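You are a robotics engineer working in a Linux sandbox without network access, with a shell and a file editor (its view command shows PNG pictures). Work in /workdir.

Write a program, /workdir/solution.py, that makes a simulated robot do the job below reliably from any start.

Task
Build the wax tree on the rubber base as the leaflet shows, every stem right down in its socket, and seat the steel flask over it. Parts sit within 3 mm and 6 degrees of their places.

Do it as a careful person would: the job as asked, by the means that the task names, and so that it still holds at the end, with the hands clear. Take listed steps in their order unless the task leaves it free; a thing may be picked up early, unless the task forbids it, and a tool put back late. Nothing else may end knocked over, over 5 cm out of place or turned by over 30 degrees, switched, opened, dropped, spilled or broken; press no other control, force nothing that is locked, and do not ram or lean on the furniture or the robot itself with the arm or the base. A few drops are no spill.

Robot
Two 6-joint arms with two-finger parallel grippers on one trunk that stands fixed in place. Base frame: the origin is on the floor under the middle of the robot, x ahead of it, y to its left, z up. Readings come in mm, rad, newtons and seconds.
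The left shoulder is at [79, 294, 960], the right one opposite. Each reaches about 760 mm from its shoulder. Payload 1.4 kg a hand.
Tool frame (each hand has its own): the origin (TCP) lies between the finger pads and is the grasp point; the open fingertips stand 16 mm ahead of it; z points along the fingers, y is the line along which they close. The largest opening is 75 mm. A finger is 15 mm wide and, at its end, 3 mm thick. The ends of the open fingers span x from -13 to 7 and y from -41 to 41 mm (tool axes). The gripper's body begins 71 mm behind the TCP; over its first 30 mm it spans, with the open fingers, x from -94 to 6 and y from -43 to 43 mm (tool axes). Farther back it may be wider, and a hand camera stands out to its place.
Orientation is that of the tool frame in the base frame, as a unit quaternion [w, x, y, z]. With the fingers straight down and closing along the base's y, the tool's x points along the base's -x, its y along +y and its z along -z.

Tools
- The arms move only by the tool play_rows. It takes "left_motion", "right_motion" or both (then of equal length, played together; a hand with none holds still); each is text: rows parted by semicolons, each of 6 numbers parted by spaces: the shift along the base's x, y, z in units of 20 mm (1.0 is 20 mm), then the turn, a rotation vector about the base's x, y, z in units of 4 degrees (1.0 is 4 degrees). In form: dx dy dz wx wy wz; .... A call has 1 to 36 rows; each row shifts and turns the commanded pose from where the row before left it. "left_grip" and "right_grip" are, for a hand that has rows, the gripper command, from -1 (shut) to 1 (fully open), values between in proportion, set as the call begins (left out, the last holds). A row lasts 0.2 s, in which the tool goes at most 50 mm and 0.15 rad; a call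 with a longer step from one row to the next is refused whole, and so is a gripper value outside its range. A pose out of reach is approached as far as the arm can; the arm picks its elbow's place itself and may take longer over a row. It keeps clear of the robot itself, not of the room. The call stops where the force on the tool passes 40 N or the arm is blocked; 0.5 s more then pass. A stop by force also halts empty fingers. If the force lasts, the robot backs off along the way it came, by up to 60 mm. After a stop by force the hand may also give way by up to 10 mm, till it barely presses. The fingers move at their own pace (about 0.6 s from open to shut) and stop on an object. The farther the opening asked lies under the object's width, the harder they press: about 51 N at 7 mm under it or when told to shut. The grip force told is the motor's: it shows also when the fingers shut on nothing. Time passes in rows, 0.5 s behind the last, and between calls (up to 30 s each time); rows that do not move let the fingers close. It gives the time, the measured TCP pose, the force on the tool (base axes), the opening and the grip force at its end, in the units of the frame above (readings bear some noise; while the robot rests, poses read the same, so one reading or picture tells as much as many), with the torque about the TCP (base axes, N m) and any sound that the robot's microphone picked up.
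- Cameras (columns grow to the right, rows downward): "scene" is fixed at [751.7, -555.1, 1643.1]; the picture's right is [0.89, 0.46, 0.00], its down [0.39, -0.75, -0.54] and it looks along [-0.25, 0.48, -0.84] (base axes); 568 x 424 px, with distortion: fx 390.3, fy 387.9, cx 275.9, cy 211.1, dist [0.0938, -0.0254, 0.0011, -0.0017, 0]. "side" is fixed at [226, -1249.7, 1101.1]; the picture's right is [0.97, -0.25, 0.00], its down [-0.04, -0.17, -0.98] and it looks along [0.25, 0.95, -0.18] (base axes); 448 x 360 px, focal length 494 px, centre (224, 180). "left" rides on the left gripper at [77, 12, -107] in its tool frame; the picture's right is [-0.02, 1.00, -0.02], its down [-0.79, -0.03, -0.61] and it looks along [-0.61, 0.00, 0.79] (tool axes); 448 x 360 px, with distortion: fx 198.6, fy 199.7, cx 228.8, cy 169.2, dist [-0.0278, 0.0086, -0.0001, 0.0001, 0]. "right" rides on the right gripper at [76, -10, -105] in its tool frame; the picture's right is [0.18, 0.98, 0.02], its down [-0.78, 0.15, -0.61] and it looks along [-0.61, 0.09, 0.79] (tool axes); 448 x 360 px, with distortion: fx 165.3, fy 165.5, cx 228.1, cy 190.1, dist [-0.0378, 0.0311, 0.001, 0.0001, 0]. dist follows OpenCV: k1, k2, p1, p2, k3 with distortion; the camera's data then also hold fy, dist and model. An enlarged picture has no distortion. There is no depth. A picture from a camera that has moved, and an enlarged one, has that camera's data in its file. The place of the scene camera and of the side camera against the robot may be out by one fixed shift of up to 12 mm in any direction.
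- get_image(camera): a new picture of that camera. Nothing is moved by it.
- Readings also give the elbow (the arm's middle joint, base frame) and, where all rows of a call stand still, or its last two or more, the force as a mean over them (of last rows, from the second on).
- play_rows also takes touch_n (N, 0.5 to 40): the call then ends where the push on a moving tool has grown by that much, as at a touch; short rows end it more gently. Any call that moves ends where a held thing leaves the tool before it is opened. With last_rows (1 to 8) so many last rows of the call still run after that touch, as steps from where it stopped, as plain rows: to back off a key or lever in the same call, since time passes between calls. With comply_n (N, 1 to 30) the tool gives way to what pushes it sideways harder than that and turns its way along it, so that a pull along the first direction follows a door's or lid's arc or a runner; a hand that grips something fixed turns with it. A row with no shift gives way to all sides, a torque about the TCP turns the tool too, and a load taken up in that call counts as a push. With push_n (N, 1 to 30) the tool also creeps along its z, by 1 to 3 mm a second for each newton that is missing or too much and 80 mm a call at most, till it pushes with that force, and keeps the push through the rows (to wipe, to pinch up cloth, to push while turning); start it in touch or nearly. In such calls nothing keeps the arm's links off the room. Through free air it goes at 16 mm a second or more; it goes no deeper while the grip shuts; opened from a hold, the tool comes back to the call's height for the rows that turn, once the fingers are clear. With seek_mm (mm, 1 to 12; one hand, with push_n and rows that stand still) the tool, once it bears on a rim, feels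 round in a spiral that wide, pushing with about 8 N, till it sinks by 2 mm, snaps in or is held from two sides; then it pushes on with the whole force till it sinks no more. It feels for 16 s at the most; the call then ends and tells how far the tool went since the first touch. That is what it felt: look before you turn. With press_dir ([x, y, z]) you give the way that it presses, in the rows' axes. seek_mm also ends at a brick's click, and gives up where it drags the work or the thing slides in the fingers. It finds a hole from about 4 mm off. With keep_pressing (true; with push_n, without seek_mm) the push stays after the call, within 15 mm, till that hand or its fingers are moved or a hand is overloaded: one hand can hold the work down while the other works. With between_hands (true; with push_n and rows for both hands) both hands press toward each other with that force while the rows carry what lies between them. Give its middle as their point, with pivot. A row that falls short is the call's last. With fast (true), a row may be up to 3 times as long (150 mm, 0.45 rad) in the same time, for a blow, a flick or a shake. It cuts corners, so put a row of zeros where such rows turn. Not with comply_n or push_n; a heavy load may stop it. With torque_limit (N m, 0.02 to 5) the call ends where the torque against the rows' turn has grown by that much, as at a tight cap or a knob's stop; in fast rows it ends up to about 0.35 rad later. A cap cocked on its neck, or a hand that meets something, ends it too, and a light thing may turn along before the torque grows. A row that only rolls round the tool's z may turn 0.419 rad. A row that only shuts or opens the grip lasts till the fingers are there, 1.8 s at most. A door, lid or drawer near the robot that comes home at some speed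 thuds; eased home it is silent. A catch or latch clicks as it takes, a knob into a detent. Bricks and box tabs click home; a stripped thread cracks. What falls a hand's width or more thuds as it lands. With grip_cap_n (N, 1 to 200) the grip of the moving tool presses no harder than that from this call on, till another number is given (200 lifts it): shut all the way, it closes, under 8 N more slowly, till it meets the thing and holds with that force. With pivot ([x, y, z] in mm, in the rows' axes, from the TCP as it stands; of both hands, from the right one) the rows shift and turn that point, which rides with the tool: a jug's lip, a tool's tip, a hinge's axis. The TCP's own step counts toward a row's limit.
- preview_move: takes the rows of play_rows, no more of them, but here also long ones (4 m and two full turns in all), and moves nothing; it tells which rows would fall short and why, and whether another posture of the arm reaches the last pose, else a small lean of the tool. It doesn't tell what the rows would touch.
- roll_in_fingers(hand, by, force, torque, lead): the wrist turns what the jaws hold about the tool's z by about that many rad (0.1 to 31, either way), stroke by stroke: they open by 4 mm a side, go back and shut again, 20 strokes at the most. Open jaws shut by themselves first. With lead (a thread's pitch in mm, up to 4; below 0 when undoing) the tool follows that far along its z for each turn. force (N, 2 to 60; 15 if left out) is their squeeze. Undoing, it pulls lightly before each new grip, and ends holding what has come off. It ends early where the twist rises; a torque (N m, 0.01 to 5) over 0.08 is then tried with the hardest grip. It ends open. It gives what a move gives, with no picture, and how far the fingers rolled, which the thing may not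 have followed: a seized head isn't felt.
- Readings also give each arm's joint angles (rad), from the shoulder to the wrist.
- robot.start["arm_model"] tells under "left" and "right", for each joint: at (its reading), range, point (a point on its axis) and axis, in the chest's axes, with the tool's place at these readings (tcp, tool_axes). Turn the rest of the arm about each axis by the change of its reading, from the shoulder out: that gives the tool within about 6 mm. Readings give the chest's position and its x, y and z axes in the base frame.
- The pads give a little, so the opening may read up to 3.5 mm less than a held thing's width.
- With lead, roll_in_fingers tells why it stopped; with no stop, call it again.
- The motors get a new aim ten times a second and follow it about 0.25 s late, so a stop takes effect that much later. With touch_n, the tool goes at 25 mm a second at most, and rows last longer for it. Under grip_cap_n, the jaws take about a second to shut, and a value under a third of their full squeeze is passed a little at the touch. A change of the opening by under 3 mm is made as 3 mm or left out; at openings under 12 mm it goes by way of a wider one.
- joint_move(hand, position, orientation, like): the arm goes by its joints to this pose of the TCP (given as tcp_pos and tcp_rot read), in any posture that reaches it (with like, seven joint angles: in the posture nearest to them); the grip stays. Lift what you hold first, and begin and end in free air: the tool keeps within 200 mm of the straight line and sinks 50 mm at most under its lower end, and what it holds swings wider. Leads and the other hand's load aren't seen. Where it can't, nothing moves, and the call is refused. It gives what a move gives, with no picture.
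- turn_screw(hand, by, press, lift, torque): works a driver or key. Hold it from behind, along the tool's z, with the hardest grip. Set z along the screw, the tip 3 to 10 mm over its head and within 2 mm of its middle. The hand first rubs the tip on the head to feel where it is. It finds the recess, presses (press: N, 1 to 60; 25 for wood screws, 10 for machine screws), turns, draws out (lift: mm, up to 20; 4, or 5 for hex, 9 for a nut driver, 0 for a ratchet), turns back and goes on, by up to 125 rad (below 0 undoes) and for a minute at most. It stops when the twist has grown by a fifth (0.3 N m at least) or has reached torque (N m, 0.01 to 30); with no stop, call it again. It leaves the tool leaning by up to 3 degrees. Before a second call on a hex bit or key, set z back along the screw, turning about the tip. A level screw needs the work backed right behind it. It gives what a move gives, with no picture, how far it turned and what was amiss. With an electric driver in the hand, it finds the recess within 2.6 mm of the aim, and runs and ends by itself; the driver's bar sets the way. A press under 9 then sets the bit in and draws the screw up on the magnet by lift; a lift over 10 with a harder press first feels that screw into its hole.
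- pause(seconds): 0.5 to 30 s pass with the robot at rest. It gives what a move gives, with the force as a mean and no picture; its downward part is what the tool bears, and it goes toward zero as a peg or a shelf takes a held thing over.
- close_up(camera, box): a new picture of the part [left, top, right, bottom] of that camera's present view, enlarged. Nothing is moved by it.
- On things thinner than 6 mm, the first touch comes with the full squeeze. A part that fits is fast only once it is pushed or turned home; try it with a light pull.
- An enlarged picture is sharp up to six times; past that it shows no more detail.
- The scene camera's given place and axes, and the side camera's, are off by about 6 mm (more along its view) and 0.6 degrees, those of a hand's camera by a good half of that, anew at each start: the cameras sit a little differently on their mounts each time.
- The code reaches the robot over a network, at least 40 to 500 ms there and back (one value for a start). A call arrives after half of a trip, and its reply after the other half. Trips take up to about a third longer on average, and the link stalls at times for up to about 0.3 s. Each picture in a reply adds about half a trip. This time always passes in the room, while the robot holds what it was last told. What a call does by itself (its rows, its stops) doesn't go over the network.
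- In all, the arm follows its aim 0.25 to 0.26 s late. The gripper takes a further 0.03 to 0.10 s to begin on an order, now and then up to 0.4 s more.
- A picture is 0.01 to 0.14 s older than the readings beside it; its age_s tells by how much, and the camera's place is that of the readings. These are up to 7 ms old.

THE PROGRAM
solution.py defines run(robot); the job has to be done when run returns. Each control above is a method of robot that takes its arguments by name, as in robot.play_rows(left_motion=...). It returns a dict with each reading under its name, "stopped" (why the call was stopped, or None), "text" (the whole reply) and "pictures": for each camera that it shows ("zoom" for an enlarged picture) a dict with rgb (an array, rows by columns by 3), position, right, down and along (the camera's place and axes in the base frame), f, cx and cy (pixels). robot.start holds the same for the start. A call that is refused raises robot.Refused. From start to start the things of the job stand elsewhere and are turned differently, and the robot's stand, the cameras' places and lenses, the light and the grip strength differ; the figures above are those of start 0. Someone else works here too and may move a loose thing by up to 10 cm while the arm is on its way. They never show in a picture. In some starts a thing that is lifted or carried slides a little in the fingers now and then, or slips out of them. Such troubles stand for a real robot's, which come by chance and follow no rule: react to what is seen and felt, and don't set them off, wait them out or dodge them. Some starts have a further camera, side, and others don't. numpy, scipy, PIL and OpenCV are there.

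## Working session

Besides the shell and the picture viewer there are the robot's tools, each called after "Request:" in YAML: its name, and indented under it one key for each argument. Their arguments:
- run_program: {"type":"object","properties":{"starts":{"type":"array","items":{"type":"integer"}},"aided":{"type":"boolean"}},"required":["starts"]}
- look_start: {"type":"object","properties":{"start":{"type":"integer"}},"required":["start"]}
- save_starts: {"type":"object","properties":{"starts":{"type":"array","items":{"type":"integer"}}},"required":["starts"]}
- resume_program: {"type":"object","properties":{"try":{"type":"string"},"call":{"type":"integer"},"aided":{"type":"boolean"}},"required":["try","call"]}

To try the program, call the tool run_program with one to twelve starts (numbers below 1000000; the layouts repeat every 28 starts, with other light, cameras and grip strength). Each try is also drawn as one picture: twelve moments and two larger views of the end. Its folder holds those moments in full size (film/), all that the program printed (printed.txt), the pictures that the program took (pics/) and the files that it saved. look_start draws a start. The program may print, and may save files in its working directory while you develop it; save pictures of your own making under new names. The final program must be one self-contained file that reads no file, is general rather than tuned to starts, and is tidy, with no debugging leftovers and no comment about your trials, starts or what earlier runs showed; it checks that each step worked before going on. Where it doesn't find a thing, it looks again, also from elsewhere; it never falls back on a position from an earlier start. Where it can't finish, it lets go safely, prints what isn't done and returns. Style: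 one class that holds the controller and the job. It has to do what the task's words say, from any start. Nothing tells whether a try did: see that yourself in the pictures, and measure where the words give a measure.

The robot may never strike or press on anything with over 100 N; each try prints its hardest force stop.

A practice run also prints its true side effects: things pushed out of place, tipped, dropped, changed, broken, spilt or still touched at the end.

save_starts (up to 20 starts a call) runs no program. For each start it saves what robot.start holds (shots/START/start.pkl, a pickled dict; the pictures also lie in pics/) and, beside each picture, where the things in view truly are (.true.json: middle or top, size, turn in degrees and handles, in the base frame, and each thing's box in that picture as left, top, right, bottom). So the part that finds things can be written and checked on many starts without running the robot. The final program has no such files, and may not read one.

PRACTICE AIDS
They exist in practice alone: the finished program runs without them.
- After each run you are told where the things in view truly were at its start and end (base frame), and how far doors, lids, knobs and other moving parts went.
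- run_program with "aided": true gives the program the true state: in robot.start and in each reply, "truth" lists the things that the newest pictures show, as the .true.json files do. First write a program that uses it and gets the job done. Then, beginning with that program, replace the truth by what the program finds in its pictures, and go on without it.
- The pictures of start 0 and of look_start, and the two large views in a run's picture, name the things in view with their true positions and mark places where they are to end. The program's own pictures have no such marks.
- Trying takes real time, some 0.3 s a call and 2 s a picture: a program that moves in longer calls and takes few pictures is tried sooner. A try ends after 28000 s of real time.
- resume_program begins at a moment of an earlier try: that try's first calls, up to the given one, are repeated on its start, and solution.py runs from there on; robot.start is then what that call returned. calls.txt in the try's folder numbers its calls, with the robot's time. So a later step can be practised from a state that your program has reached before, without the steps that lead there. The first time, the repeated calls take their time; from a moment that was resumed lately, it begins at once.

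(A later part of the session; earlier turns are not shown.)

```bash
cd /workdir && cat src/h_hand.py src/i_plan.py src/j_job.py
```

```text
    # ------------------------------------------------------------ taking and letting go

    def travel(self, arm, q):
        path = self.route(arm, q, self.body(arm.other))
        if path is None:
            raise RuntimeError(f"no clear way for the {arm.name} arm")
        self.follow(arm, path)

    def arrive(self, arm, poses, focus, watched, across):
        """Takes a hand to the first of the poses that it will work in, and posts the other hand to watch.

        watched lists parts and where they will be.
        """
        postures = joints(arm, np.array(poses))
        path = self.route(arm, postures[0])
        if path is None:
            raise RuntimeError(f"no clear way for the {arm.name} arm")
        scenery = [item for item in self.scenery() if np.linalg.norm(item.middle - focus) < 3.5 * item.radius + 20 and (item.owner is not arm.load or not arm.load)]
        scenery += self.arm_scenery(arm, postures[-1], 2.5) + [prop(thing.kind.shape, T) for thing, T in watched if thing is arm.load]
        groups = []
        for thing, T in watched:
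            points = apply(T, thing.kind.studs)
            groups.append(points[np.argsort(np.linalg.norm(points - focus, axis=1))[np.arange(10) ** 2]])
        self.take_post(arm.other, focus, across, 190, bulk(arm, np.vstack([path[::3], postures]), 0, arm.width), groups, scenery)
        self.travel(arm, postures[0])

    def observe(self, arm, things):
        """Looks at things with both hands' cameras. One that shows in neither picture is no longer where it was."""
        for thing, seen in zip(things, self.look(arm.camera, things) | self.look(arm.other.camera, things)):
            if not seen:
                self.doubted.append(thing)
                raise RuntimeError(f"the {thing.kind.name} is not where it was")

    def make_up(self, arm, share):
        """Aims from now on so as to make up for a share of what the joints have missed."""
        arm.trim = arm.trim + share * (arm.goal - arm.q)

    def come_again(self, arm, T, run_up):
        """Backs off and comes to T anew, so that the joints stop as they did the last time."""
        q = joints(arm, T)
        self.follow(arm, [*straight_path(arm, tool_at(arm, arm.goal), tool_at(arm, q + run_up), 4), *np.linspace(q + run_up, q, 8)])
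        self.note_arrival(arm, q + run_up)  # DEV

    def back_out(self, arm):
        """Leaves a tight place by the way that was noted for it."""
        way, arm.way_out = arm.way_out, None
        if way is not None:
            self.slide(arm, shift(way) @ tool_at(arm, arm.goal), 3 + np.linalg.norm(way) / 40)

    def dock(self, arm, thing, grip):
        """Brings open fingers round a part. Gives how far they are off the grip, between the pads."""
        tolerance = np.r_[np.array([1.3, 1.8, 1.2]) * max(thing.kind.catch, 1), 0.06, 0.06, 0.06]
        self.observe(arm, [thing])
        run_up = run_up_for(arm, self.world(thing) @ grip, -12 * arm.T[:3, 2])
        arm.way_out = -STANDOFF * arm.T[:3, 2]
        for attempt in range(9):
            self.make_up(arm, 0.7 if attempt else 1)
            self.come_again(arm, self.world(thing) @ grip, run_up)
            self.unsettle(thing, 0.5)
            self.observe(arm, [thing])
            miss = difference(self.world(thing) @ grip @ shift(10 * Z), arm.T @ shift(10 * Z))
            log(f"  dock [{self.robot.n}]", miss[:3], miss[3:] / DEG)  # DEV
            if np.all(np.abs(miss) < tolerance * (1 + 0.12 * attempt)):
                return miss
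        raise RuntimeError(f"the {arm.name} hand does not get round the {thing.kind.name}")

    def grasp(self, arm, thing, grip):
        """Shuts a hand that stands off a part on it."""
        miss = self.dock(arm, thing, grip.T)
        self.follow(arm, 4 * [arm.goal], **{f"{arm.name}_grip": -1.0, "grip_cap_n": thing.kind.squeeze})
        log("  closed", arm.width, self.reply[f"{arm.name}_gripper_force"])  # DEV
        if not grip.width / 2 - 1 < arm.width < grip.width + 7:
            self.release(arm)
            raise RuntimeError(f"the {arm.name} hand did not get hold of the {thing.kind.name}")
        self.assume(thing, arm, inverse(nudge(grip.T @ shift(10 * Z), miss * [1, 0, 1, 0, 1, 0]) @ shift(-10 * Z)), spread(0.3, 0))
        arm.load, arm.grip, thing.seat = thing, grip, None
        self.unsettle(thing, 3)

    def pick(self, arm, thing, grip):
        T, lift = self.world(thing) @ grip.T, self.lift_for(thing)
        log("PICK", thing.kind.name, self.middle(thing).round(), arm.name, grip.width, inverse(grip.T)[:3, 1:].T.ravel())  # DEV
        self.set_opening(arm, grip.width + OPEN_TO_TAKE)
        self.arrive(arm, [T @ shift(-STANDOFF * Z), shift(lift) @ T, T], apply(T, 10 * Z), [(thing, self.world(thing))], T[:3, 1])
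        self.grasp(arm, thing, grip)
        arm.way_out = lift
        self.back_out(arm)
        self.observe(arm, [thing])
        self.make_up(arm, 0.8)
        log("  in hand", difference(grip.T, inverse(thing.T)) * [1, 1, 1, 57, 57, 57])  # DEV

    def hand_over(self, giver, offer, grip):
        taker, thing = giver.other, giver.load
        log("PASS", offer, self.note, grip.width, inverse(grip.T)[:3, 1:].T.ravel())  # DEV
        self.set_opening(taker, grip.width + OPEN_TO_TAKE)
        self.arrive(giver, [tool_at(giver, offer)], apply(tool_at(giver, offer), 10 * Z), [], Z)
        self.observe(giver, [thing])
        self.travel(taker, joints(taker, self.world(thing) @ grip.T @ shift(-STANDOFF * Z)))
        self.grasp(taker, thing, grip)
        taker.way_out = None
        self.release(giver)
        self.observe(taker, [thing])
        log("  in hand", difference(grip.T, inverse(thing.T)) * [1, 1, 1, 57, 57, 57])  # DEV

    def release(self, arm):
        """Opens a hand and draws it back."""
        self.relax(arm)
        self.follow(arm, [arm.goal])
        arm.load, arm.way_out = None, -STANDOFF * arm.T[:3, 2]
        self.set_opening(arm, arm.width + OPEN_TO_LEAVE)
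        self.back_out(arm)

    def set_down(self, arm, seat, twin):
        """Lays what a hand holds on the bench."""
        thing, T = arm.load, self.bench.T @ seat.T @ twin
        log("SET", thing.kind.name, T[:3, 3], arm.name)  # DEV
        self.arrive(arm, [shift(height * Z) @ T @ inverse(thing.T) for height in (25, 0)], T[:3, 3], [(thing, T)], Z)
        self.observe(arm, [thing])
        for camera in (arm.camera, arm.other.camera):
            self.get_bearings(camera, 2)
        self.make_up(arm, 1)
        arm.way_out = 30 * Z
        self.slide(arm, shift(-3 * Z) @ T @ inverse(thing.T), 2.5)
        self.assume(thing, self.bench, seat.T, thing.kind.rests[0].doubt / 9)
        thing.rest, thing.seat = thing.kind.rests[0], seat
        self.release(arm)
        self.observe(arm, [thing])

    # ------------------------------------------------------------ fitting

    def misfit(self, thing, seat):
        """How far a part's tip is beside and above its place in a seat, and by how much the part leans and is twisted."""
        tip = shift(thing.kind.tip)
        miss = min((difference(self.world(seat.parent) @ seat.T @ twin @ tip, self.world(thing) @ tip) for twin in thing.kind.twins),
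                   key=lambda miss: abs(miss[5]))
        return Record(aside=np.hypot(*miss[:2]), height=miss[2], lean=np.hypot(*miss[3:5]), twist=abs(miss[5]),
                      all=miss,  # DEV
                      )

    def check_fit(self, arm, thing, seat, touched):
        self.unsettle(thing, touched)
        self.unsettle(seat.parent, touched)
        self.observe(arm, [seat.parent, thing])
        self.note_fit(arm, thing, seat)  # DEV
        return self.misfit(thing, seat)

    def insert(self, arm, seat, twin):
        """Brings what a hand holds over a seat and down into it. Lets go only once it is seen to be in."""
        thing, kind = arm.load, arm.load.kind
        log("INSERT", kind.name, arm.name, (self.world(seat.parent) @ seat.T)[:3, 2])  # DEV

        def tool(height):
            return self.world(seat.parent) @ seat.T @ twin @ shift(height * Z) @ inverse(thing.T)

        mouth = tool(seat.depth) @ thing.T
        focus, axis = apply(mouth, kind.tip), mouth[:3, 2]
        across = unit(np.cross(axis, (tool(seat.depth) @ arm.mount)[:3, 3] - focus))
        self.arrive(arm, [tool(seat.clear + 22), tool(0), tool(seat.depth)], focus, [(thing, mouth), (seat.parent, self.world(seat.parent))], across)
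        self.check_fit(arm, thing, seat, 0.5)
        self.make_up(arm, 1)
        height, run_up = seat.clear + 2, run_up_for(arm, tool(seat.depth), 12 * axis)
        for attempt in range(18):
            arm.way_out = (seat.clear + 22 - height) * axis
            self.come_again(arm, tool(height), run_up)
            miss = self.check_fit(arm, thing, seat, 0.2)
            if height > seat.depth + 2 and miss.aside < 4:
                height = max(height - 28, seat.depth + 2)
            elif miss.aside < kind.catch * (0.8 + 0.03 * attempt) and miss.lean < 3 * DEG:
                if self.push_home(arm, seat, tool):
                    break
                continue
            self.make_up(arm, 0.6)
        else:
            raise RuntimeError(f"the {kind.name} does not go in")
        self.attach(thing, seat.parent)
        thing.seat = seat
        self.release(arm)
        self.check_fit(arm, thing, seat, 2)

    def push_home(self, arm, seat, tool):
        """Pushes a part that hovers over its seat down, circling where it catches. Draws it out again if that fails."""
        thing, axis = arm.load, (self.world(seat.parent) @ seat.T)[:3, 2]
        miss, stalls = self.misfit(thing, seat), 0
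        aim = seat.depth - 5.5
        T = shift((aim - miss.height) * axis) @ tool_at(arm, arm.goal)
        while stalls < 3 and miss.aside < 1.5 + thing.kind.catch:
            arm.way_out = (seat.clear + 22 - aim) * axis
            self.slide(arm, T, 1.8 if aim > seat.depth - 12 else 3)
            if stalls:
                self.circle(arm, self.world(thing), 1 + stalls)
            miss = self.check_fit(arm, thing, seat, 1)
            if aim < 0 and miss.height < 1.5 + 0.4 * stalls:
                return True
            stalls += miss.height > max(aim + 2.5, 1.5) and (miss.height > seat.depth - 5 or miss.height > aim + 10 or aim < 0)
            aim = max(miss.height - (20 if miss.height < seat.depth - 4.5 else 5), -2)
            T = tool(aim)
        self.slide(arm, shift((seat.depth + 5 - aim) * axis) @ T, 3)
        return False

    # ------------------------------------------------------------ choosing grips and places

    def vary(self, costs):
        """Costs, upset the more the more steps have just failed, so that the next try differs."""
        return costs + min(self.failures, 4) * (2 * self.random.random() + self.random.random(np.shape(costs)))

    def grip_costs(self, arm, tools, widths, cost, lift, opening, obstacles):
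        """Adds what it costs to have the tool at each pose, to come or go with open fingers and to lift."""
        stages = joints(arm, np.array([tools, tools @ shift(-STANDOFF * Z), shift(lift) @ tools]))
        spare = leeway(arm, stages).min(0)
        cost = cost + np.where(spare > 0.05, 0.25 / np.maximum(spare, 0.05), np.inf)
        for q, weight in zip(stages, (10, 5, 3)):
            live = np.isfinite(cost)
            if live.any():
                width = np.broadcast_to(widths, live.shape)[live]
                room, dip = self.clearance(bulk(arm, q[live], width, width + opening), obstacles)
                cost[live] += np.where(room > 2, weight / np.clip(room, 2, 25), np.inf) + np.minimum(dip / 25, 4)
        return cost

    def lift_for(self, thing):
        return 30 * Z if thing.parent is self.bench else (thing.seat.clear + 20) * self.world(thing)[:3, 2]

    def taking_costs(self, arm, thing, T, lift=30 * Z):
        kind = thing.kind
        return self.grip_costs(arm, T @ kind.twins[:, None] @ kind.grips.T, kind.grips.width, own_costs(kind), lift, OPEN_TO_TAKE, self.obstacles(thing))

    def fitting_costs(self, arm, seat, grips, tree=()):
        """What each twin of each grip costs at a seat. The hand's camera has to see a ring's stem."""
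        kind, T = seat.kind, self.world(seat.parent) @ seat.T
        tools, ousted = T @ kind.twins[:, None] @ grips.T, [thing for thing in self.things if thing.seat is seat or thing.kind is kind is BASE]
        obstacles = self.obstacles(*ousted) + [apply(item.T, studs(item.shape, 5)) for item in tree]
        if seat.parent is self.bench:
            return self.grip_costs(arm, tools, grips.width, 0, 25 * Z, OPEN_TO_LEAVE, obstacles)
        cost = self.grip_costs(arm, tools, grips.width, np.where(grips.rough, np.inf, 0), (seat.clear + 22) * T[:3, 2], OPEN_TO_LEAVE, obstacles)
        live = np.isfinite(cost)
        if kind in TIERS and live.any():
            marks = apply(T, kind.tip + seat.depth * Z + np.array([(0, y, z) for y in (-4, 4) for z in (2, 9)]))
            tree = tree or [item for item in self.scenery() if item.owner and item.owner.seat and item.owner not in ousted]
            cost[live] += 10 * (1 - visible_share(marks, (tools[live] @ arm.mount)[:, :3, 3], tree))
        return cost

    def ways_to_fit(self, thing, T, lift, fitting):
        """For each seat, given its fitting costs: the cheapest way to get a part there from T, as (cost, arm, grip)."""
        kind, ways = thing.kind, [[] for _ in fitting]
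        for arm in self.arms:
            taking = self.vary(self.taking_costs(arm, thing, T, lift))
            best = taking.min(0)
            passed = [k for k in np.argsort(best + 5 * ~kind.grips.rough)[[0, 1, 2, 4, 7, 11, 16]] if kind in TIERS and best[k] < np.inf]
            passing = [passing_table(arm, kind, k) for k in passed]
            for costs, found in zip(fitting, ways):
                onward = np.minimum(costs[arm], RELAY_COST)
                onward[passed] = np.minimum(onward[passed], [PASSING_COST + (table + costs[arm.other]).min() for table in passing])
                found.append(((taking + onward).min(), arm, cheapest_grip(kind, taking + onward)))
        return [min(found, key=lambda way: way[0]) for found in ways]

    def seat_costs(self, seat):
        return {arm: self.fitting_costs(arm, seat, seat.kind.grips).min(0) for arm in self.arms}

    def meeting(self, giver, onward):
        """The cheapest way to pass on what a hand holds: (cost, the giver's posture, the taker's grip)."""
        taker, thing = giver.other, giver.load
        costs = self.vary(passing_costs(giver, thing.kind, thing.T, giver.width) + onward)
        offers = np.tile(np.eye(4), (20000, 1, 1))
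        offers[:, :3, :3] = Rotation.random(len(offers), self.random).as_matrix()
        offers[:, :3, 3] = self.random.uniform([280, -150, 80], [520, 150, 320], (len(offers), 3)) + self.bench.T[:3, 3]
        giving = joints(giver, np.array([offers, offers @ shift(-STANDOFF * Z)]))
        live = leeway(giver, giving).min(0) > 0.25
        offers, giving, obstacles, best = offers[live], giving[:, live], self.obstacles(), (np.inf, None, None)
        for _ in range(min(6, np.isfinite(costs).sum())):
            cost, grip = costs.min(), cheapest_grip(thing.kind, costs)
            costs.flat[costs.argmin()] = np.inf
            taking = joints(taker, np.array([offers @ thing.T @ grip.T @ shift(-back * Z) for back in (0, STANDOFF)]))
            spare = np.minimum(leeway(taker, taking), leeway(giver, giving)).min(0)
            effort = 0.3 / np.maximum(spare, 0.01) + 0.08 * np.abs(giving[0] - giver.goal).sum(1)
            for n in np.argsort(effort)[:min(25, (spare > 0.1).sum())]:
                bodies = bulk(giver, giving[:, n], 0, giver.width), bulk(taker, taking[:, n], 0, 30)
                rooms, dips = np.hstack([self.clearance(body, obstacles) for body in bodies])
                least = min(rooms.min() - 15, arms_distance(*bodies).min())
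                total = PASSING_COST + cost + effort[n] + 15 / np.clip(least, 1e-3, 30) + dips.max() / 25
                if least > 3 and total < best[0]:
                    best = total, giving[0, n], grip
                    self.note = round(cost, 1), round(least), offers[n, :3, 3]  # DEV
        return best

    def free_spots(self, thing, count):
        """Places on the bare bench with room for a part, well apart, the handiest for both arms first."""
        free = (self.bare > 1).astype(np.uint8)
        for points in self.obstacles(thing):
            free[cells(points)] = 0
        room = CELL * cv2.distanceTransform(free, cv2.DIST_L2, 5) - min(thing.kind.shape.radius, 57)
        cost = np.where(room > 8, np.linalg.norm(BENCH_GRID - HANDY_PLACE, axis=-1) - 2 * np.minimum(room, 45), np.inf)
        spots = []
        while len(spots) < count and cost.min() < np.inf:
            spots.append(BENCH_GRID.reshape(-1, 3)[cost.argmin()])
            cost[np.linalg.norm(BENCH_GRID - spots[-1], axis=-1) < 40] = np.inf
        return spots

    def bench_seat(self, kind, spot, yaw):
        return make_seat(kind, self.bench, shift(spot) @ turn(yaw * Z) @ kind.rests[0].T, 0)

    def relay(self, arm, seat):
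        """Sets a part down where it can be taken anew with a grip that suits its seat."""
        thing, fitting, best = arm.load, [self.seat_costs(seat)], (np.inf,)
        for spot, yaw in itertools.product(self.free_spots(thing, 5), range(0, 360 if thing.kind in TIERS else 90, 30)):
            place = self.bench_seat(thing.kind, spot, yaw * DEG)
            costs = self.fitting_costs(arm, place, held_grip(arm))
            if costs.min() < np.inf:
                cost = costs.min() + self.ways_to_fit(thing, self.bench.T @ place.T, 30 * Z, fitting)[0][0]
                best = min(best, (cost, place, thing.kind.twins[costs.argmin()]), key=lambda way: way[0])
        if best[0] == np.inf:
            raise RuntimeError(f"no place to set the {thing.kind.name} down")
        self.set_down(arm, *best[1:])

    def site_cost(self, site):
        """How hard it would be to build the tree on a base at a site."""
        base = Record(parent=self.bench, T=site.T)
        sprue = sprue_seat(base)
        hubs = [hub_seat(sprue, tier) for tier in range(len(TIERS))]
        tree = [prop(seat.kind.shape, self.world(seat)) for seat in (site, sprue, hubs[0])]
        self.base.found = False
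        costs = [min(40, *[(self.fitting_costs(arm, seat, seat.kind.grips, tree[:parts]) + own_costs(seat.kind)).min() for arm in self.arms])
                 for seat, parts in [(flask_seat(base), 1), (hubs[0], 2)] + [(seat, 3) for seat in ring_seats(hubs[0], TIERS[0])]]
        self.base.found = True
        self.note = costs  # DEV
        return sum(costs)

    # ------------------------------------------------------------ the job

    def fetch(self, seats):
        """Picks up a part for one of some seats, the hardest seat first, and gives that seat."""
        kind = seats[0].kind
        things = [thing for thing in self.known() if thing.kind is kind and not self.is_seated(thing)]
        fitting = [self.seat_costs(seat) for seat in seats]
        ways = [self.ways_to_fit(thing, self.world(thing), self.lift_for(thing), fitting) for thing in things]
        costs = np.minimum([[way[0] for way in row] for row in ways], 1000)
        log("costs", costs.round().tolist())  # DEV
        i, j = min(zip(*linear_sum_assignment(costs)), key=lambda pair: costs[pair] - 2 * min(50, *map(np.min, fitting[pair[1]].values())))
        if costs[i, j] == 1000:
            raise RuntimeError(f"no hand can take a {kind.name}")
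        self.pick(ways[i][j][1], things[i], ways[i][j][2])
        return seats[j]

    def deliver(self, arm, seat):
        """Takes what a hand holds a step nearer to its seat: into it, into the other hand or to a better place."""
        kind, onward = seat.kind, self.seat_costs(seat)[arm.other]
        direct = self.vary(self.fitting_costs(arm, seat, held_grip(arm)))
        passing = self.meeting(arm, onward) if kind in TIERS and direct.min() > PASSING_COST + onward.min() + 4 else (np.inf,)
        log("  direct", direct.min(), "passing", passing[0])  # DEV
        if min(direct.min(), passing[0]) > RELAY_COST + 10:
            self.relay(arm, seat)
        elif passing[0] < direct.min():
            self.hand_over(arm, *passing[1:])
        elif seat.parent is self.bench:
            self.set_down(arm, seat, kind.twins[direct.argmin()])
        else:
            self.insert(arm, seat, kind.twins[direct.argmin()])

    def is_seated(self, thing):
        if not thing.found or not thing.seat or thing.seat.parent is self.bench:
            return thing is self.base and thing.found and bool(thing.seat)
        miss = self.misfit(thing, thing.seat)
        return miss.aside < 2.8 and miss.height < 2.5 and (thing.kind is FLASK or miss.twist < 4.5 * DEG)

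    def fill(self, seats):
        """Gets a part into each of some seats and gives those parts."""
        seat, self.failures = None, 0
        for _ in range(12 + 10 * len(seats)):
            done = {thing.seat: thing for thing in self.things if thing.seat in seats and self.is_seated(thing)}
            if len(done) == len(seats):
                return list(done.values())
            try:
                carrier = next((arm for arm in self.arms if arm.load), None)
                if carrier:
                    self.deliver(carrier, seat)
                    self.failures = 0
                else:
                    seat = self.fetch([seat for seat in seats if seat not in done])
            except RuntimeError as trouble:
                log("TROUBLE", trouble)  # DEV
                self.failures += 1
                self.recover()
        raise RuntimeError(f"could not fit the {seats[0].kind.name}")

    def recover(self):
        for arm in self.arms:
            self.back_out(arm)
        if self.failures > 2:
            raise RuntimeError("gave up")
        for arm in self.arms:
            with contextlib.suppress(RuntimeError):
                self.travel(arm, arm.home)

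    def build(self):
        sprue, = self.fill([sprue_seat(self.base)])
        for tier, kind in enumerate(TIERS):
            hub, = self.fill([hub_seat(sprue, tier)])
            self.fill(ring_seats(hub, kind))
        self.fill([flask_seat(self.base)])
```

```bash
cd /workdir && cat dev/debug.py dev/x5.py dev/fake.py dev/ed.py dev/p1.py dev/film.py
```

```text
# ================= DEV harness
import pickle, time, traceback, os
np.set_printoptions(precision=2, suppress=True, linewidth=220)
SAVE = False
LOG = open('log.txt', 'w')
def log(*a): print(*a, file=LOG, flush=True)
def draw(view, fits, k=1):
    im = cv2.resize((255*(view.rgb[..., ::-1]/255)**.75).astype(np.uint8), None, fx=k, fy=k, interpolation=cv2.INTER_CUBIC)
    for f in fits:
        if f is None: continue
        for p, g, o in zip(pixels(view, apply(f.T, f.edge.local)), f.good, f.edge.outline):
            cv2.circle(im, tuple(np.round((p+.5)*k-.5).astype(int).tolist()), 0 if g else 1, ((0, 255, 255) if o else (255, 255, 0)) if g else (255, 0, 255), -1)
    return im
class Tap:
    def __init__(s, robot): s.r = robot; s.start = robot.start; s.Refused = robot.Refused; s.n = 0; s.tape = []; s.wait = 0
    def __getattr__(s, name):
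        def call(**k):
            s.n += 1; t = time.time()
            try: r = getattr(s.r, name)(**k)
            except s.Refused as e:
                s.tape.append((name, k, str(e))); log(f'[{s.n}] refused', name, e); raise
            finally: s.wait += time.time()-t
            s.tape.append((name, k, {a: ({c: {x: y for x, y in p.items() if x != 'rgb'} for c, p in b.items()} if a == 'pictures' else b) for a, b in r.items() if a != 'text'}))
            if r.get('stopped') or 'out of reach' in r['text'] or 'sound' in r['text'] or 'heard' in r['text']: log(f'[{s.n}] !!', [l for l in r['text'].split('\n') if not l.startswith(('left_', 'right_', 'chest', 'clock'))])
            return r
        return call
class Dbg(WaxTreeBuilder):
    def __init__(s, robot):
        s.film = {}; s.meas = []; s.arr = []; s.cases = []; super().__init__(robot)
    def note_arrival(s, arm, start): s.pending = (arm, start)
    def observe(s, arm, things):
        r = super().observe(arm, things)
        if getattr(s, 'pending', None):
            a, st = s.pending; s.pending = None; s.arr.append(dict(n=s.robot.n, arm=a.name, start=st, goal=a.goal, trim=a.trim, lead=a.lead, read=a.read, q=a.q, err=a.errors.copy(), J=a.motion[:, :6]))
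        return r
    def keep(s, view, tag):
        view.fits = getattr(view, 'fits', [])+[s.last_fit]; view.tags = getattr(view, 'tags', [])+[tag]
        s.film[view.n] = (view.camera.name+' '+' '.join(view.tags), cv2.imencode('.jpg', draw(view, view.fits), [1, 88])[1].tobytes())
    def photograph(s, *a, **k):
        v = super().photograph(*a, **k); v.n = s.robot.n; return v
    def track(s, view, thing):
        s.quiet = True; s.tries = 0
        if SAVE:
            g, J = s.relation(thing, view.camera); m = s.middle(thing); eye = s.world(view.camera)
            s.cases.append((view.n, view.camera.name, thing.kind.name, g, J@s.doubt@J.T, eye, m, [(i.shape.points, i.shape.faces, i.T, i.colour, i.middle, i.radius) for i in s.scenery(view.camera) if i.owner is not thing and occluders([i], eye, m, thing.kind.shape.radius+5)]))
        ok = super().track(view, thing); s.quiet = False; s.report(view, thing, thing.kind, ok); return ok
    def measure(s, view, frame, kind, *a, **k):
        ok = super().measure(view, frame, kind, *a, **k)
        if getattr(s, 'quiet', 0): s.tries += 1
        else: s.tries = 1; s.report(view, frame, kind, ok)
        return ok
    def report(s, view, frame, kind, ok):
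        f = s.last_fit; name = getattr(kind, 'name', 'fingers')[:6]
        if ok: s.meas.append((view.n, view.camera.name, name, f.T, f.info, {a.name: a.read for a in s.arms}, frame.parent is s.bench, s.world(frame), getattr(frame, 'name', '')))
        t = f'{name} '+(f'q{f.quality:.2f} n{f.support} m{f.twist@np.linalg.solve(s.last_doubt, f.twist):.0f}' if f else '-')+('*'*(s.tries-1) if ok else ' NO')
        log(f'      [{view.n}] {view.camera.name} {t}', np.r_[f.twist[:3], f.twist[3:]/DEG].round(1) if f else ''); s.keep(view, t)
    def identify(s, view, kind, places):
        ok = super().identify(view, kind, places); f = s.last_fit
        log(f'    [{view.n}] identify', view.camera.name, kind.name, places[0].round(), f and round(f.quality, 2), ok)
        if not hasattr(view, 'fits'): s.keep(view, f'?{kind.name[:6]} {f and round(f.quality, 2)}')
        return ok
def run(robot):
    tap = Tap(robot); t0 = time.time(); b = Dbg(tap)
    try: main(b)
    except Exception: log(traceback.format_exc()); print(traceback.format_exc().strip().split('\n')[-1])
    finally:
        if 'truth' in robot.start:
            for c in ('left', 'right', 'scene'): tap.get_image(camera=c)
        print(f'calls {tap.n} time {time.time()-t0:.0f} wait {tap.wait:.0f}')
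        pickle.dump(b.film, open('film.pkl', 'wb')); pickle.dump(b.cases, open('cases.pkl', 'wb')); pickle.dump(b.arr, open('arr.pkl', 'wb')); pickle.dump(b.meas, open('meas.pkl', 'wb')); pickle.dump((robot.start, tap.tape), open('tape.pkl', 'wb'))
def freeze(b):
    ix={f:i for i,f in enumerate(b.frames)}
    return dict(doubt=b.doubt.copy(),frames=[dict(T=f.T.copy(),parent=ix.get(f.parent),**{k:np.copy(getattr(f,k)) for k in ('errors','trim','lead','friction','read','goal','sent','width','found') if hasattr(f,k)},**({'rest':f.kind.rests.index(f.rest)} if hasattr(f,'rest') else {})) for f in b.frames])
def main(b):
    W=[]
    def scan(cam):
        b.get_bearings(cam,3); v=b.scan(cam); W.append((cam.name,cv2.resize(v.rgb,tuple(cam.lens.size),interpolation=cv2.INTER_AREA),v.f,v.centre,inverse(b.bench.T)@b.world(cam),[(a.q,a.width) for a in b.arms])); log('missing',cam.name,[t.kind.name for t in b.things if not t.found])
    for cam in sorted(b.fixed_cameras,key=lambda c:c.name)[:1]: scan(cam)
    for a in b.arms:
        b.look_at_fingers(a.camera,a); b.get_bearings(a.camera,3); b.measure_friction(a); b.set_opening(a,20); b.look_at_fingers(a.camera,a); scan(a.camera)
    P=np.array([b.middle(t) for t in b.known()]); far=P[:,0].max()
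    b.clutter[:]=np.where(BENCH_GRID[...,0]>far-50,350,150)
    for a,s in zip(b.arms,(1,-1)):
        for f,d,r in (((P[:,0].mean(),300*s,740),(-.3,.3*s,1),330),((P[:,0].mean(),50*s,740),(-.2,.8*s,1),330),(b.middle(b.base),(0,0,1),190)):
            b.take_post(a,np.array(f),unit(np.array(d)),r); scan(a.camera)
            if r==190: b.read_hole(a.camera)
        if s==1:
            b.take_post(a,np.array([far+100,0,880]),unit(np.array([-1,0,.5])),450)
            for x in (20,150,280): b.photograph(a.camera,(x-20,70,x+168,221))
            log('leaflet',b.robot.n)
        b.travel(a,a.home)
    log('mount',[difference(a.mount,a.camera.T) for a in b.arms])
    print('missing',[t.kind.name for t in b.things if not t.found])
    pickle.dump((freeze(b),W),open('state.pkl','wb'))
# offline builder with ideal perception, from surveyed states
exec(open('/workdir/dev/lib.py').read())
import glob,traceback
def log(*a):
    if VERB: print(*a,flush=True)
VERB=0
exec(compile(''.join(open(f).read() for f in sorted(glob.glob('/workdir/src/[e-y]_*.py'))),'cls','exec'))
def thaw(d,cls=WaxTreeBuilder):
    S,W=pickle.load(open(d+'/state.pkl','rb')); st=pickle.load(open(d+'/tape.pkl','rb'))[0]
    b=cls(Record(start=st,n=0,Refused=KeyError)); b.doubt=S['doubt']
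    for f,s in zip(b.frames,S['frames']):
        for k,v in s.items(): setattr(f,k,(None if v is None else b.frames[v]) if k=='parent' else f.kind.rests[v] if k=='rest' else v if v.ndim else v.item())
    for a in b.arms: b.refresh(a)
    for name,rgb,f,c,T,_ in W:
        cam=Record(parent=b.bench,T=T,slot=slice(0,6),motion=np.eye(6))
        b.chart(Record(image=cv2.GaussianBlur(cv2.resize(rgb,None,fx=2,fy=2).astype(np.float32),(0,0),.7),f=f,centre=c,size=2*np.array(rgb.shape[1::-1]),camera=cam))
    return b
def mapim(b):
    im=cv2.applyColorMap((255*np.sqrt(b.clutter/360)).astype(np.uint8),cv2.COLORMAP_JET); im[b.bare>0]=140; im[b.bare>1]=210; im=cv2.resize(im,None,fx=2,fy=2,interpolation=0)
    for t in b.known():
        i,j=cells(b.surface(t)); im[2*i,2*j]={'red':(0,0,255),'green':(0,120,0)}.get(t.kind.colour,(0,0,0))
    return im[::-1,::-1][20:,40:-40].copy()
class Fake(WaxTreeBuilder):
    reply={'left_gripper_force':0,'right_gripper_force':0}
    def play(s,arm,aims,**k):
        s.robot.n+=1; s.rows=getattr(s,'rows',0)+len(aims); arm.errors*=0; arm.trim=np.zeros(6); arm.read=np.array(arm.goal); s.refresh(arm)
        if leeway(arm,arm.goal)<-.03: log('LIMIT',arm.name,arm.goal)
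        g=k.get(arm.name+'_grip')
        if g is not None: arm.width=(g+1)*37.5 if g>-1 else arm.width-OPEN_TO_TAKE
    def look(s,cam,things): s.robot.n+=1; return np.ones(len(things),bool)
    def note_arrival(s,*a): pass
    def note_fit(s,*a): pass
    def slide(s,arm,T,pace=4): super().slide(arm,T,pace)
def sub(f,a,b,n=1):
    f=f if '/' in f else __import__('glob').glob(f'/workdir/src/{f}_*.py')[0]
    s=open(f).read(); assert a in s,(f,a); assert n==0 or s.count(a)==1,('many',a); open(f,'w').write(s.replace(a,b))
def cut(f,a,z,b):
    f=f if '/' in f else __import__('glob').glob(f'/workdir/src/{f}_*.py')[0]
    s=open(f).read(); i=s.index(a); j=s.index(z,i+1) if z else len(s); open(f,'w').write(s[:i]+b+s[j:])
exec(open('/workdir/dev/fake.py').read())
for k in set(PARTS): print(k.name,len(k.grips.T),np.isfinite(own_costs(k)).sum(),len(k.studs))
b=thaw('runs/022_start14',Fake); b.clutter[:]=0
for t in b.things[1:]: t.found=False
for x,y in ((300,0),(340,0),(380,0),(420,0),(460,0),(500,0),(540,0),(380,-60),(380,-120),(460,-80),(380,-200)):
    t=time.time(); r=[]
    for yaw in (0,15,30,45,60,75): c=b.site_cost(b.bench_seat(BASE,np.array([x,y,0]),yaw*DEG)); r.append((c,np.round(b.note,1)))
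    print(x,y,np.round([c for c,_ in r]),min(r,key=lambda a:a[0])[1],round(time.time()-t,1))
import sys,pickle,cv2,numpy as np,glob
sys.path.insert(0,'/workdir/dev')
# film.py RUN cols scale a-b c d-e
d=sorted(glob.glob(f'/workdir/runs/*{sys.argv[1]}'))[-1]; F=pickle.load(open(d+'/film.pkl','rb')); cols=int(sys.argv[2]); k=float(sys.argv[3]); sel=[]
for a in sys.argv[4:]:
    r=[int(x) for x in a.split('-')]; sel+=[n for n in sorted(F) if r[0]<=n<=r[-1]]
W,H=int(448*k),int(360*k); out=np.zeros((H*((len(sel)+cols-1)//cols),W*cols,3),np.uint8)
for i,n in enumerate(sel):
    im=cv2.imdecode(np.frombuffer(F[n][1],np.uint8),1); s=min(W/im.shape[1],H/im.shape[0]); im=cv2.resize(im,None,fx=s,fy=s,interpolation=cv2.INTER_AREA if s<1 else cv2.INTER_CUBIC)[:H,:W].copy()
    t=f'{n} {F[n][0]}'; m=int(W/7)
    for j in range(0,len(t),m):
        for c,w in(((0,0,0),2),((255,255,255),1)): cv2.putText(im,t[j:j+m],(2,11+12*(j//m)),0,.38,c,w,cv2.LINE_AA)
    out[i//cols*H:i//cols*H+im.shape[0],i%cols*W:i%cols*W+im.shape[1]]=im
cv2.imwrite('/workdir/v/a.png',out); print(d,len(sel))
```

```bash
cd /workdir && cat dev/lib.py dev/m2.py dev/mont.py && ls runs | tail -30 && ls runs/022_start14 && python3 dev/mont.py v/a.png 2 1.4 shots/14/pics/000_scene.png shots/12/pics/000_scene.png shots/8/pics/000_scene.png shots/13/pics/000_scene.png
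```

```text
import sys,pickle,time,os; sys.path.insert(0,'/workdir/dev')
from mont import mont
for f in('a_geom','b_kinds','c_vision','d_arm'): exec(compile(open(f'/workdir/src/{f}.py').read(),f,'exec'))
np.set_printoptions(precision=2,suppress=True,linewidth=200)
def mkview(p):
    return Record(image=cv2.GaussianBlur(p['rgb'].astype(np.float32),(0,0),.7),rgb=p['rgb'],f=p['f'],centre=np.array([p['cx'],p['cy']])-.5,size=np.array(p['rgb'].shape[1::-1]),tints={},fields={},T=camera_pose(p))
def draw(view,fits,k=2,crop=True):
    im=cv2.resize((255*(view.rgb[...,::-1]/255)**.75).astype(np.uint8),None,fx=k,fy=k,interpolation=cv2.INTER_CUBIC); U=[]
    for f in fits:
        if f is None: continue
        uv=pixels(view,apply(f.T,f.edge.local)); U.append(uv)
        for p,g,o in zip(uv,f.good,f.edge.outline): cv2.circle(im,tuple(np.round((p+.5)*k-.5).astype(int).tolist()),1,((0,255,255) if o else (255,255,0)) if g else (255,0,255),-1)
    if crop and U:
        U=np.vstack(U)*k; c=(U.min(0)+U.max(0))/2; r=(U.max(0)-U.min(0)).max()/2+12
        im=cv2.resize(cv2.getRectSubPix(im,(int(2*r),)*2,tuple(map(float,c))),(300,300),interpolation=cv2.INTER_AREA)
    return im
exec(open('/workdir/dev/fake.py').read())
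t=time.time();D=sorted(glob.glob('runs/022_*')); mont([mapim(thaw(d)) for d in D],4,'v/a.png',.75,[d[9:] for d in D]); print(time.time()-t)
import sys,cv2,numpy as np
def mont(ims,cols,out,scale=1,labels=None):
    ims=[cv2.imread(i) if isinstance(i,str) else i for i in ims]
    ims=[cv2.resize(i,None,fx=scale,fy=scale,interpolation=cv2.INTER_CUBIC if scale>1 else cv2.INTER_AREA) for i in ims]
    h=max(i.shape[0] for i in ims); w=max(i.shape[1] for i in ims)
    rows=(len(ims)+cols-1)//cols
    M=np.zeros((rows*h,cols*w,3),np.uint8)
    for k,i in enumerate(ims):
        if i.ndim==2: i=cv2.cvtColor(i,cv2.COLOR_GRAY2BGR)
        r,c=divmod(k,cols); M[r*h:r*h+i.shape[0],c*w:c*w+i.shape[1]]=i
        if labels: cv2.putText(M,str(labels[k]),(c*w+4,r*h+16),0,0.55,(0,255,255),1,cv2.LINE_AA)
    cv2.imwrite(out,M)
if __name__=='__main__':
    out,cols,scale=sys.argv[1],int(sys.argv[2]),float(sys.argv[3])
    mont(sys.argv[4:],cols,out,scale,[ '/'.join(s.split('/')[-3:]).replace('pics/','')[:-4] for s in sys.argv[4:]])
010_start9
011_start4
011_start9
012_start2
013_start20
014_start20
014_start27
014_start7
015_start8
016_start8
017_start8
018_start13
018_start8
019_start13
019_start8
020_start13
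021_start13
021_start8
022_start0
022_start1
022_start10
022_start12
022_start14
022_start17
022_start18
022_start21
022_start24
022_start25
022_start3
022_start6
arr.pkl
calls.txt
cases.pkl
film
film.pkl
film.png
log.txt
meas.pkl
pics
printed.txt
solution.py
state.pkl
tape.pkl
```

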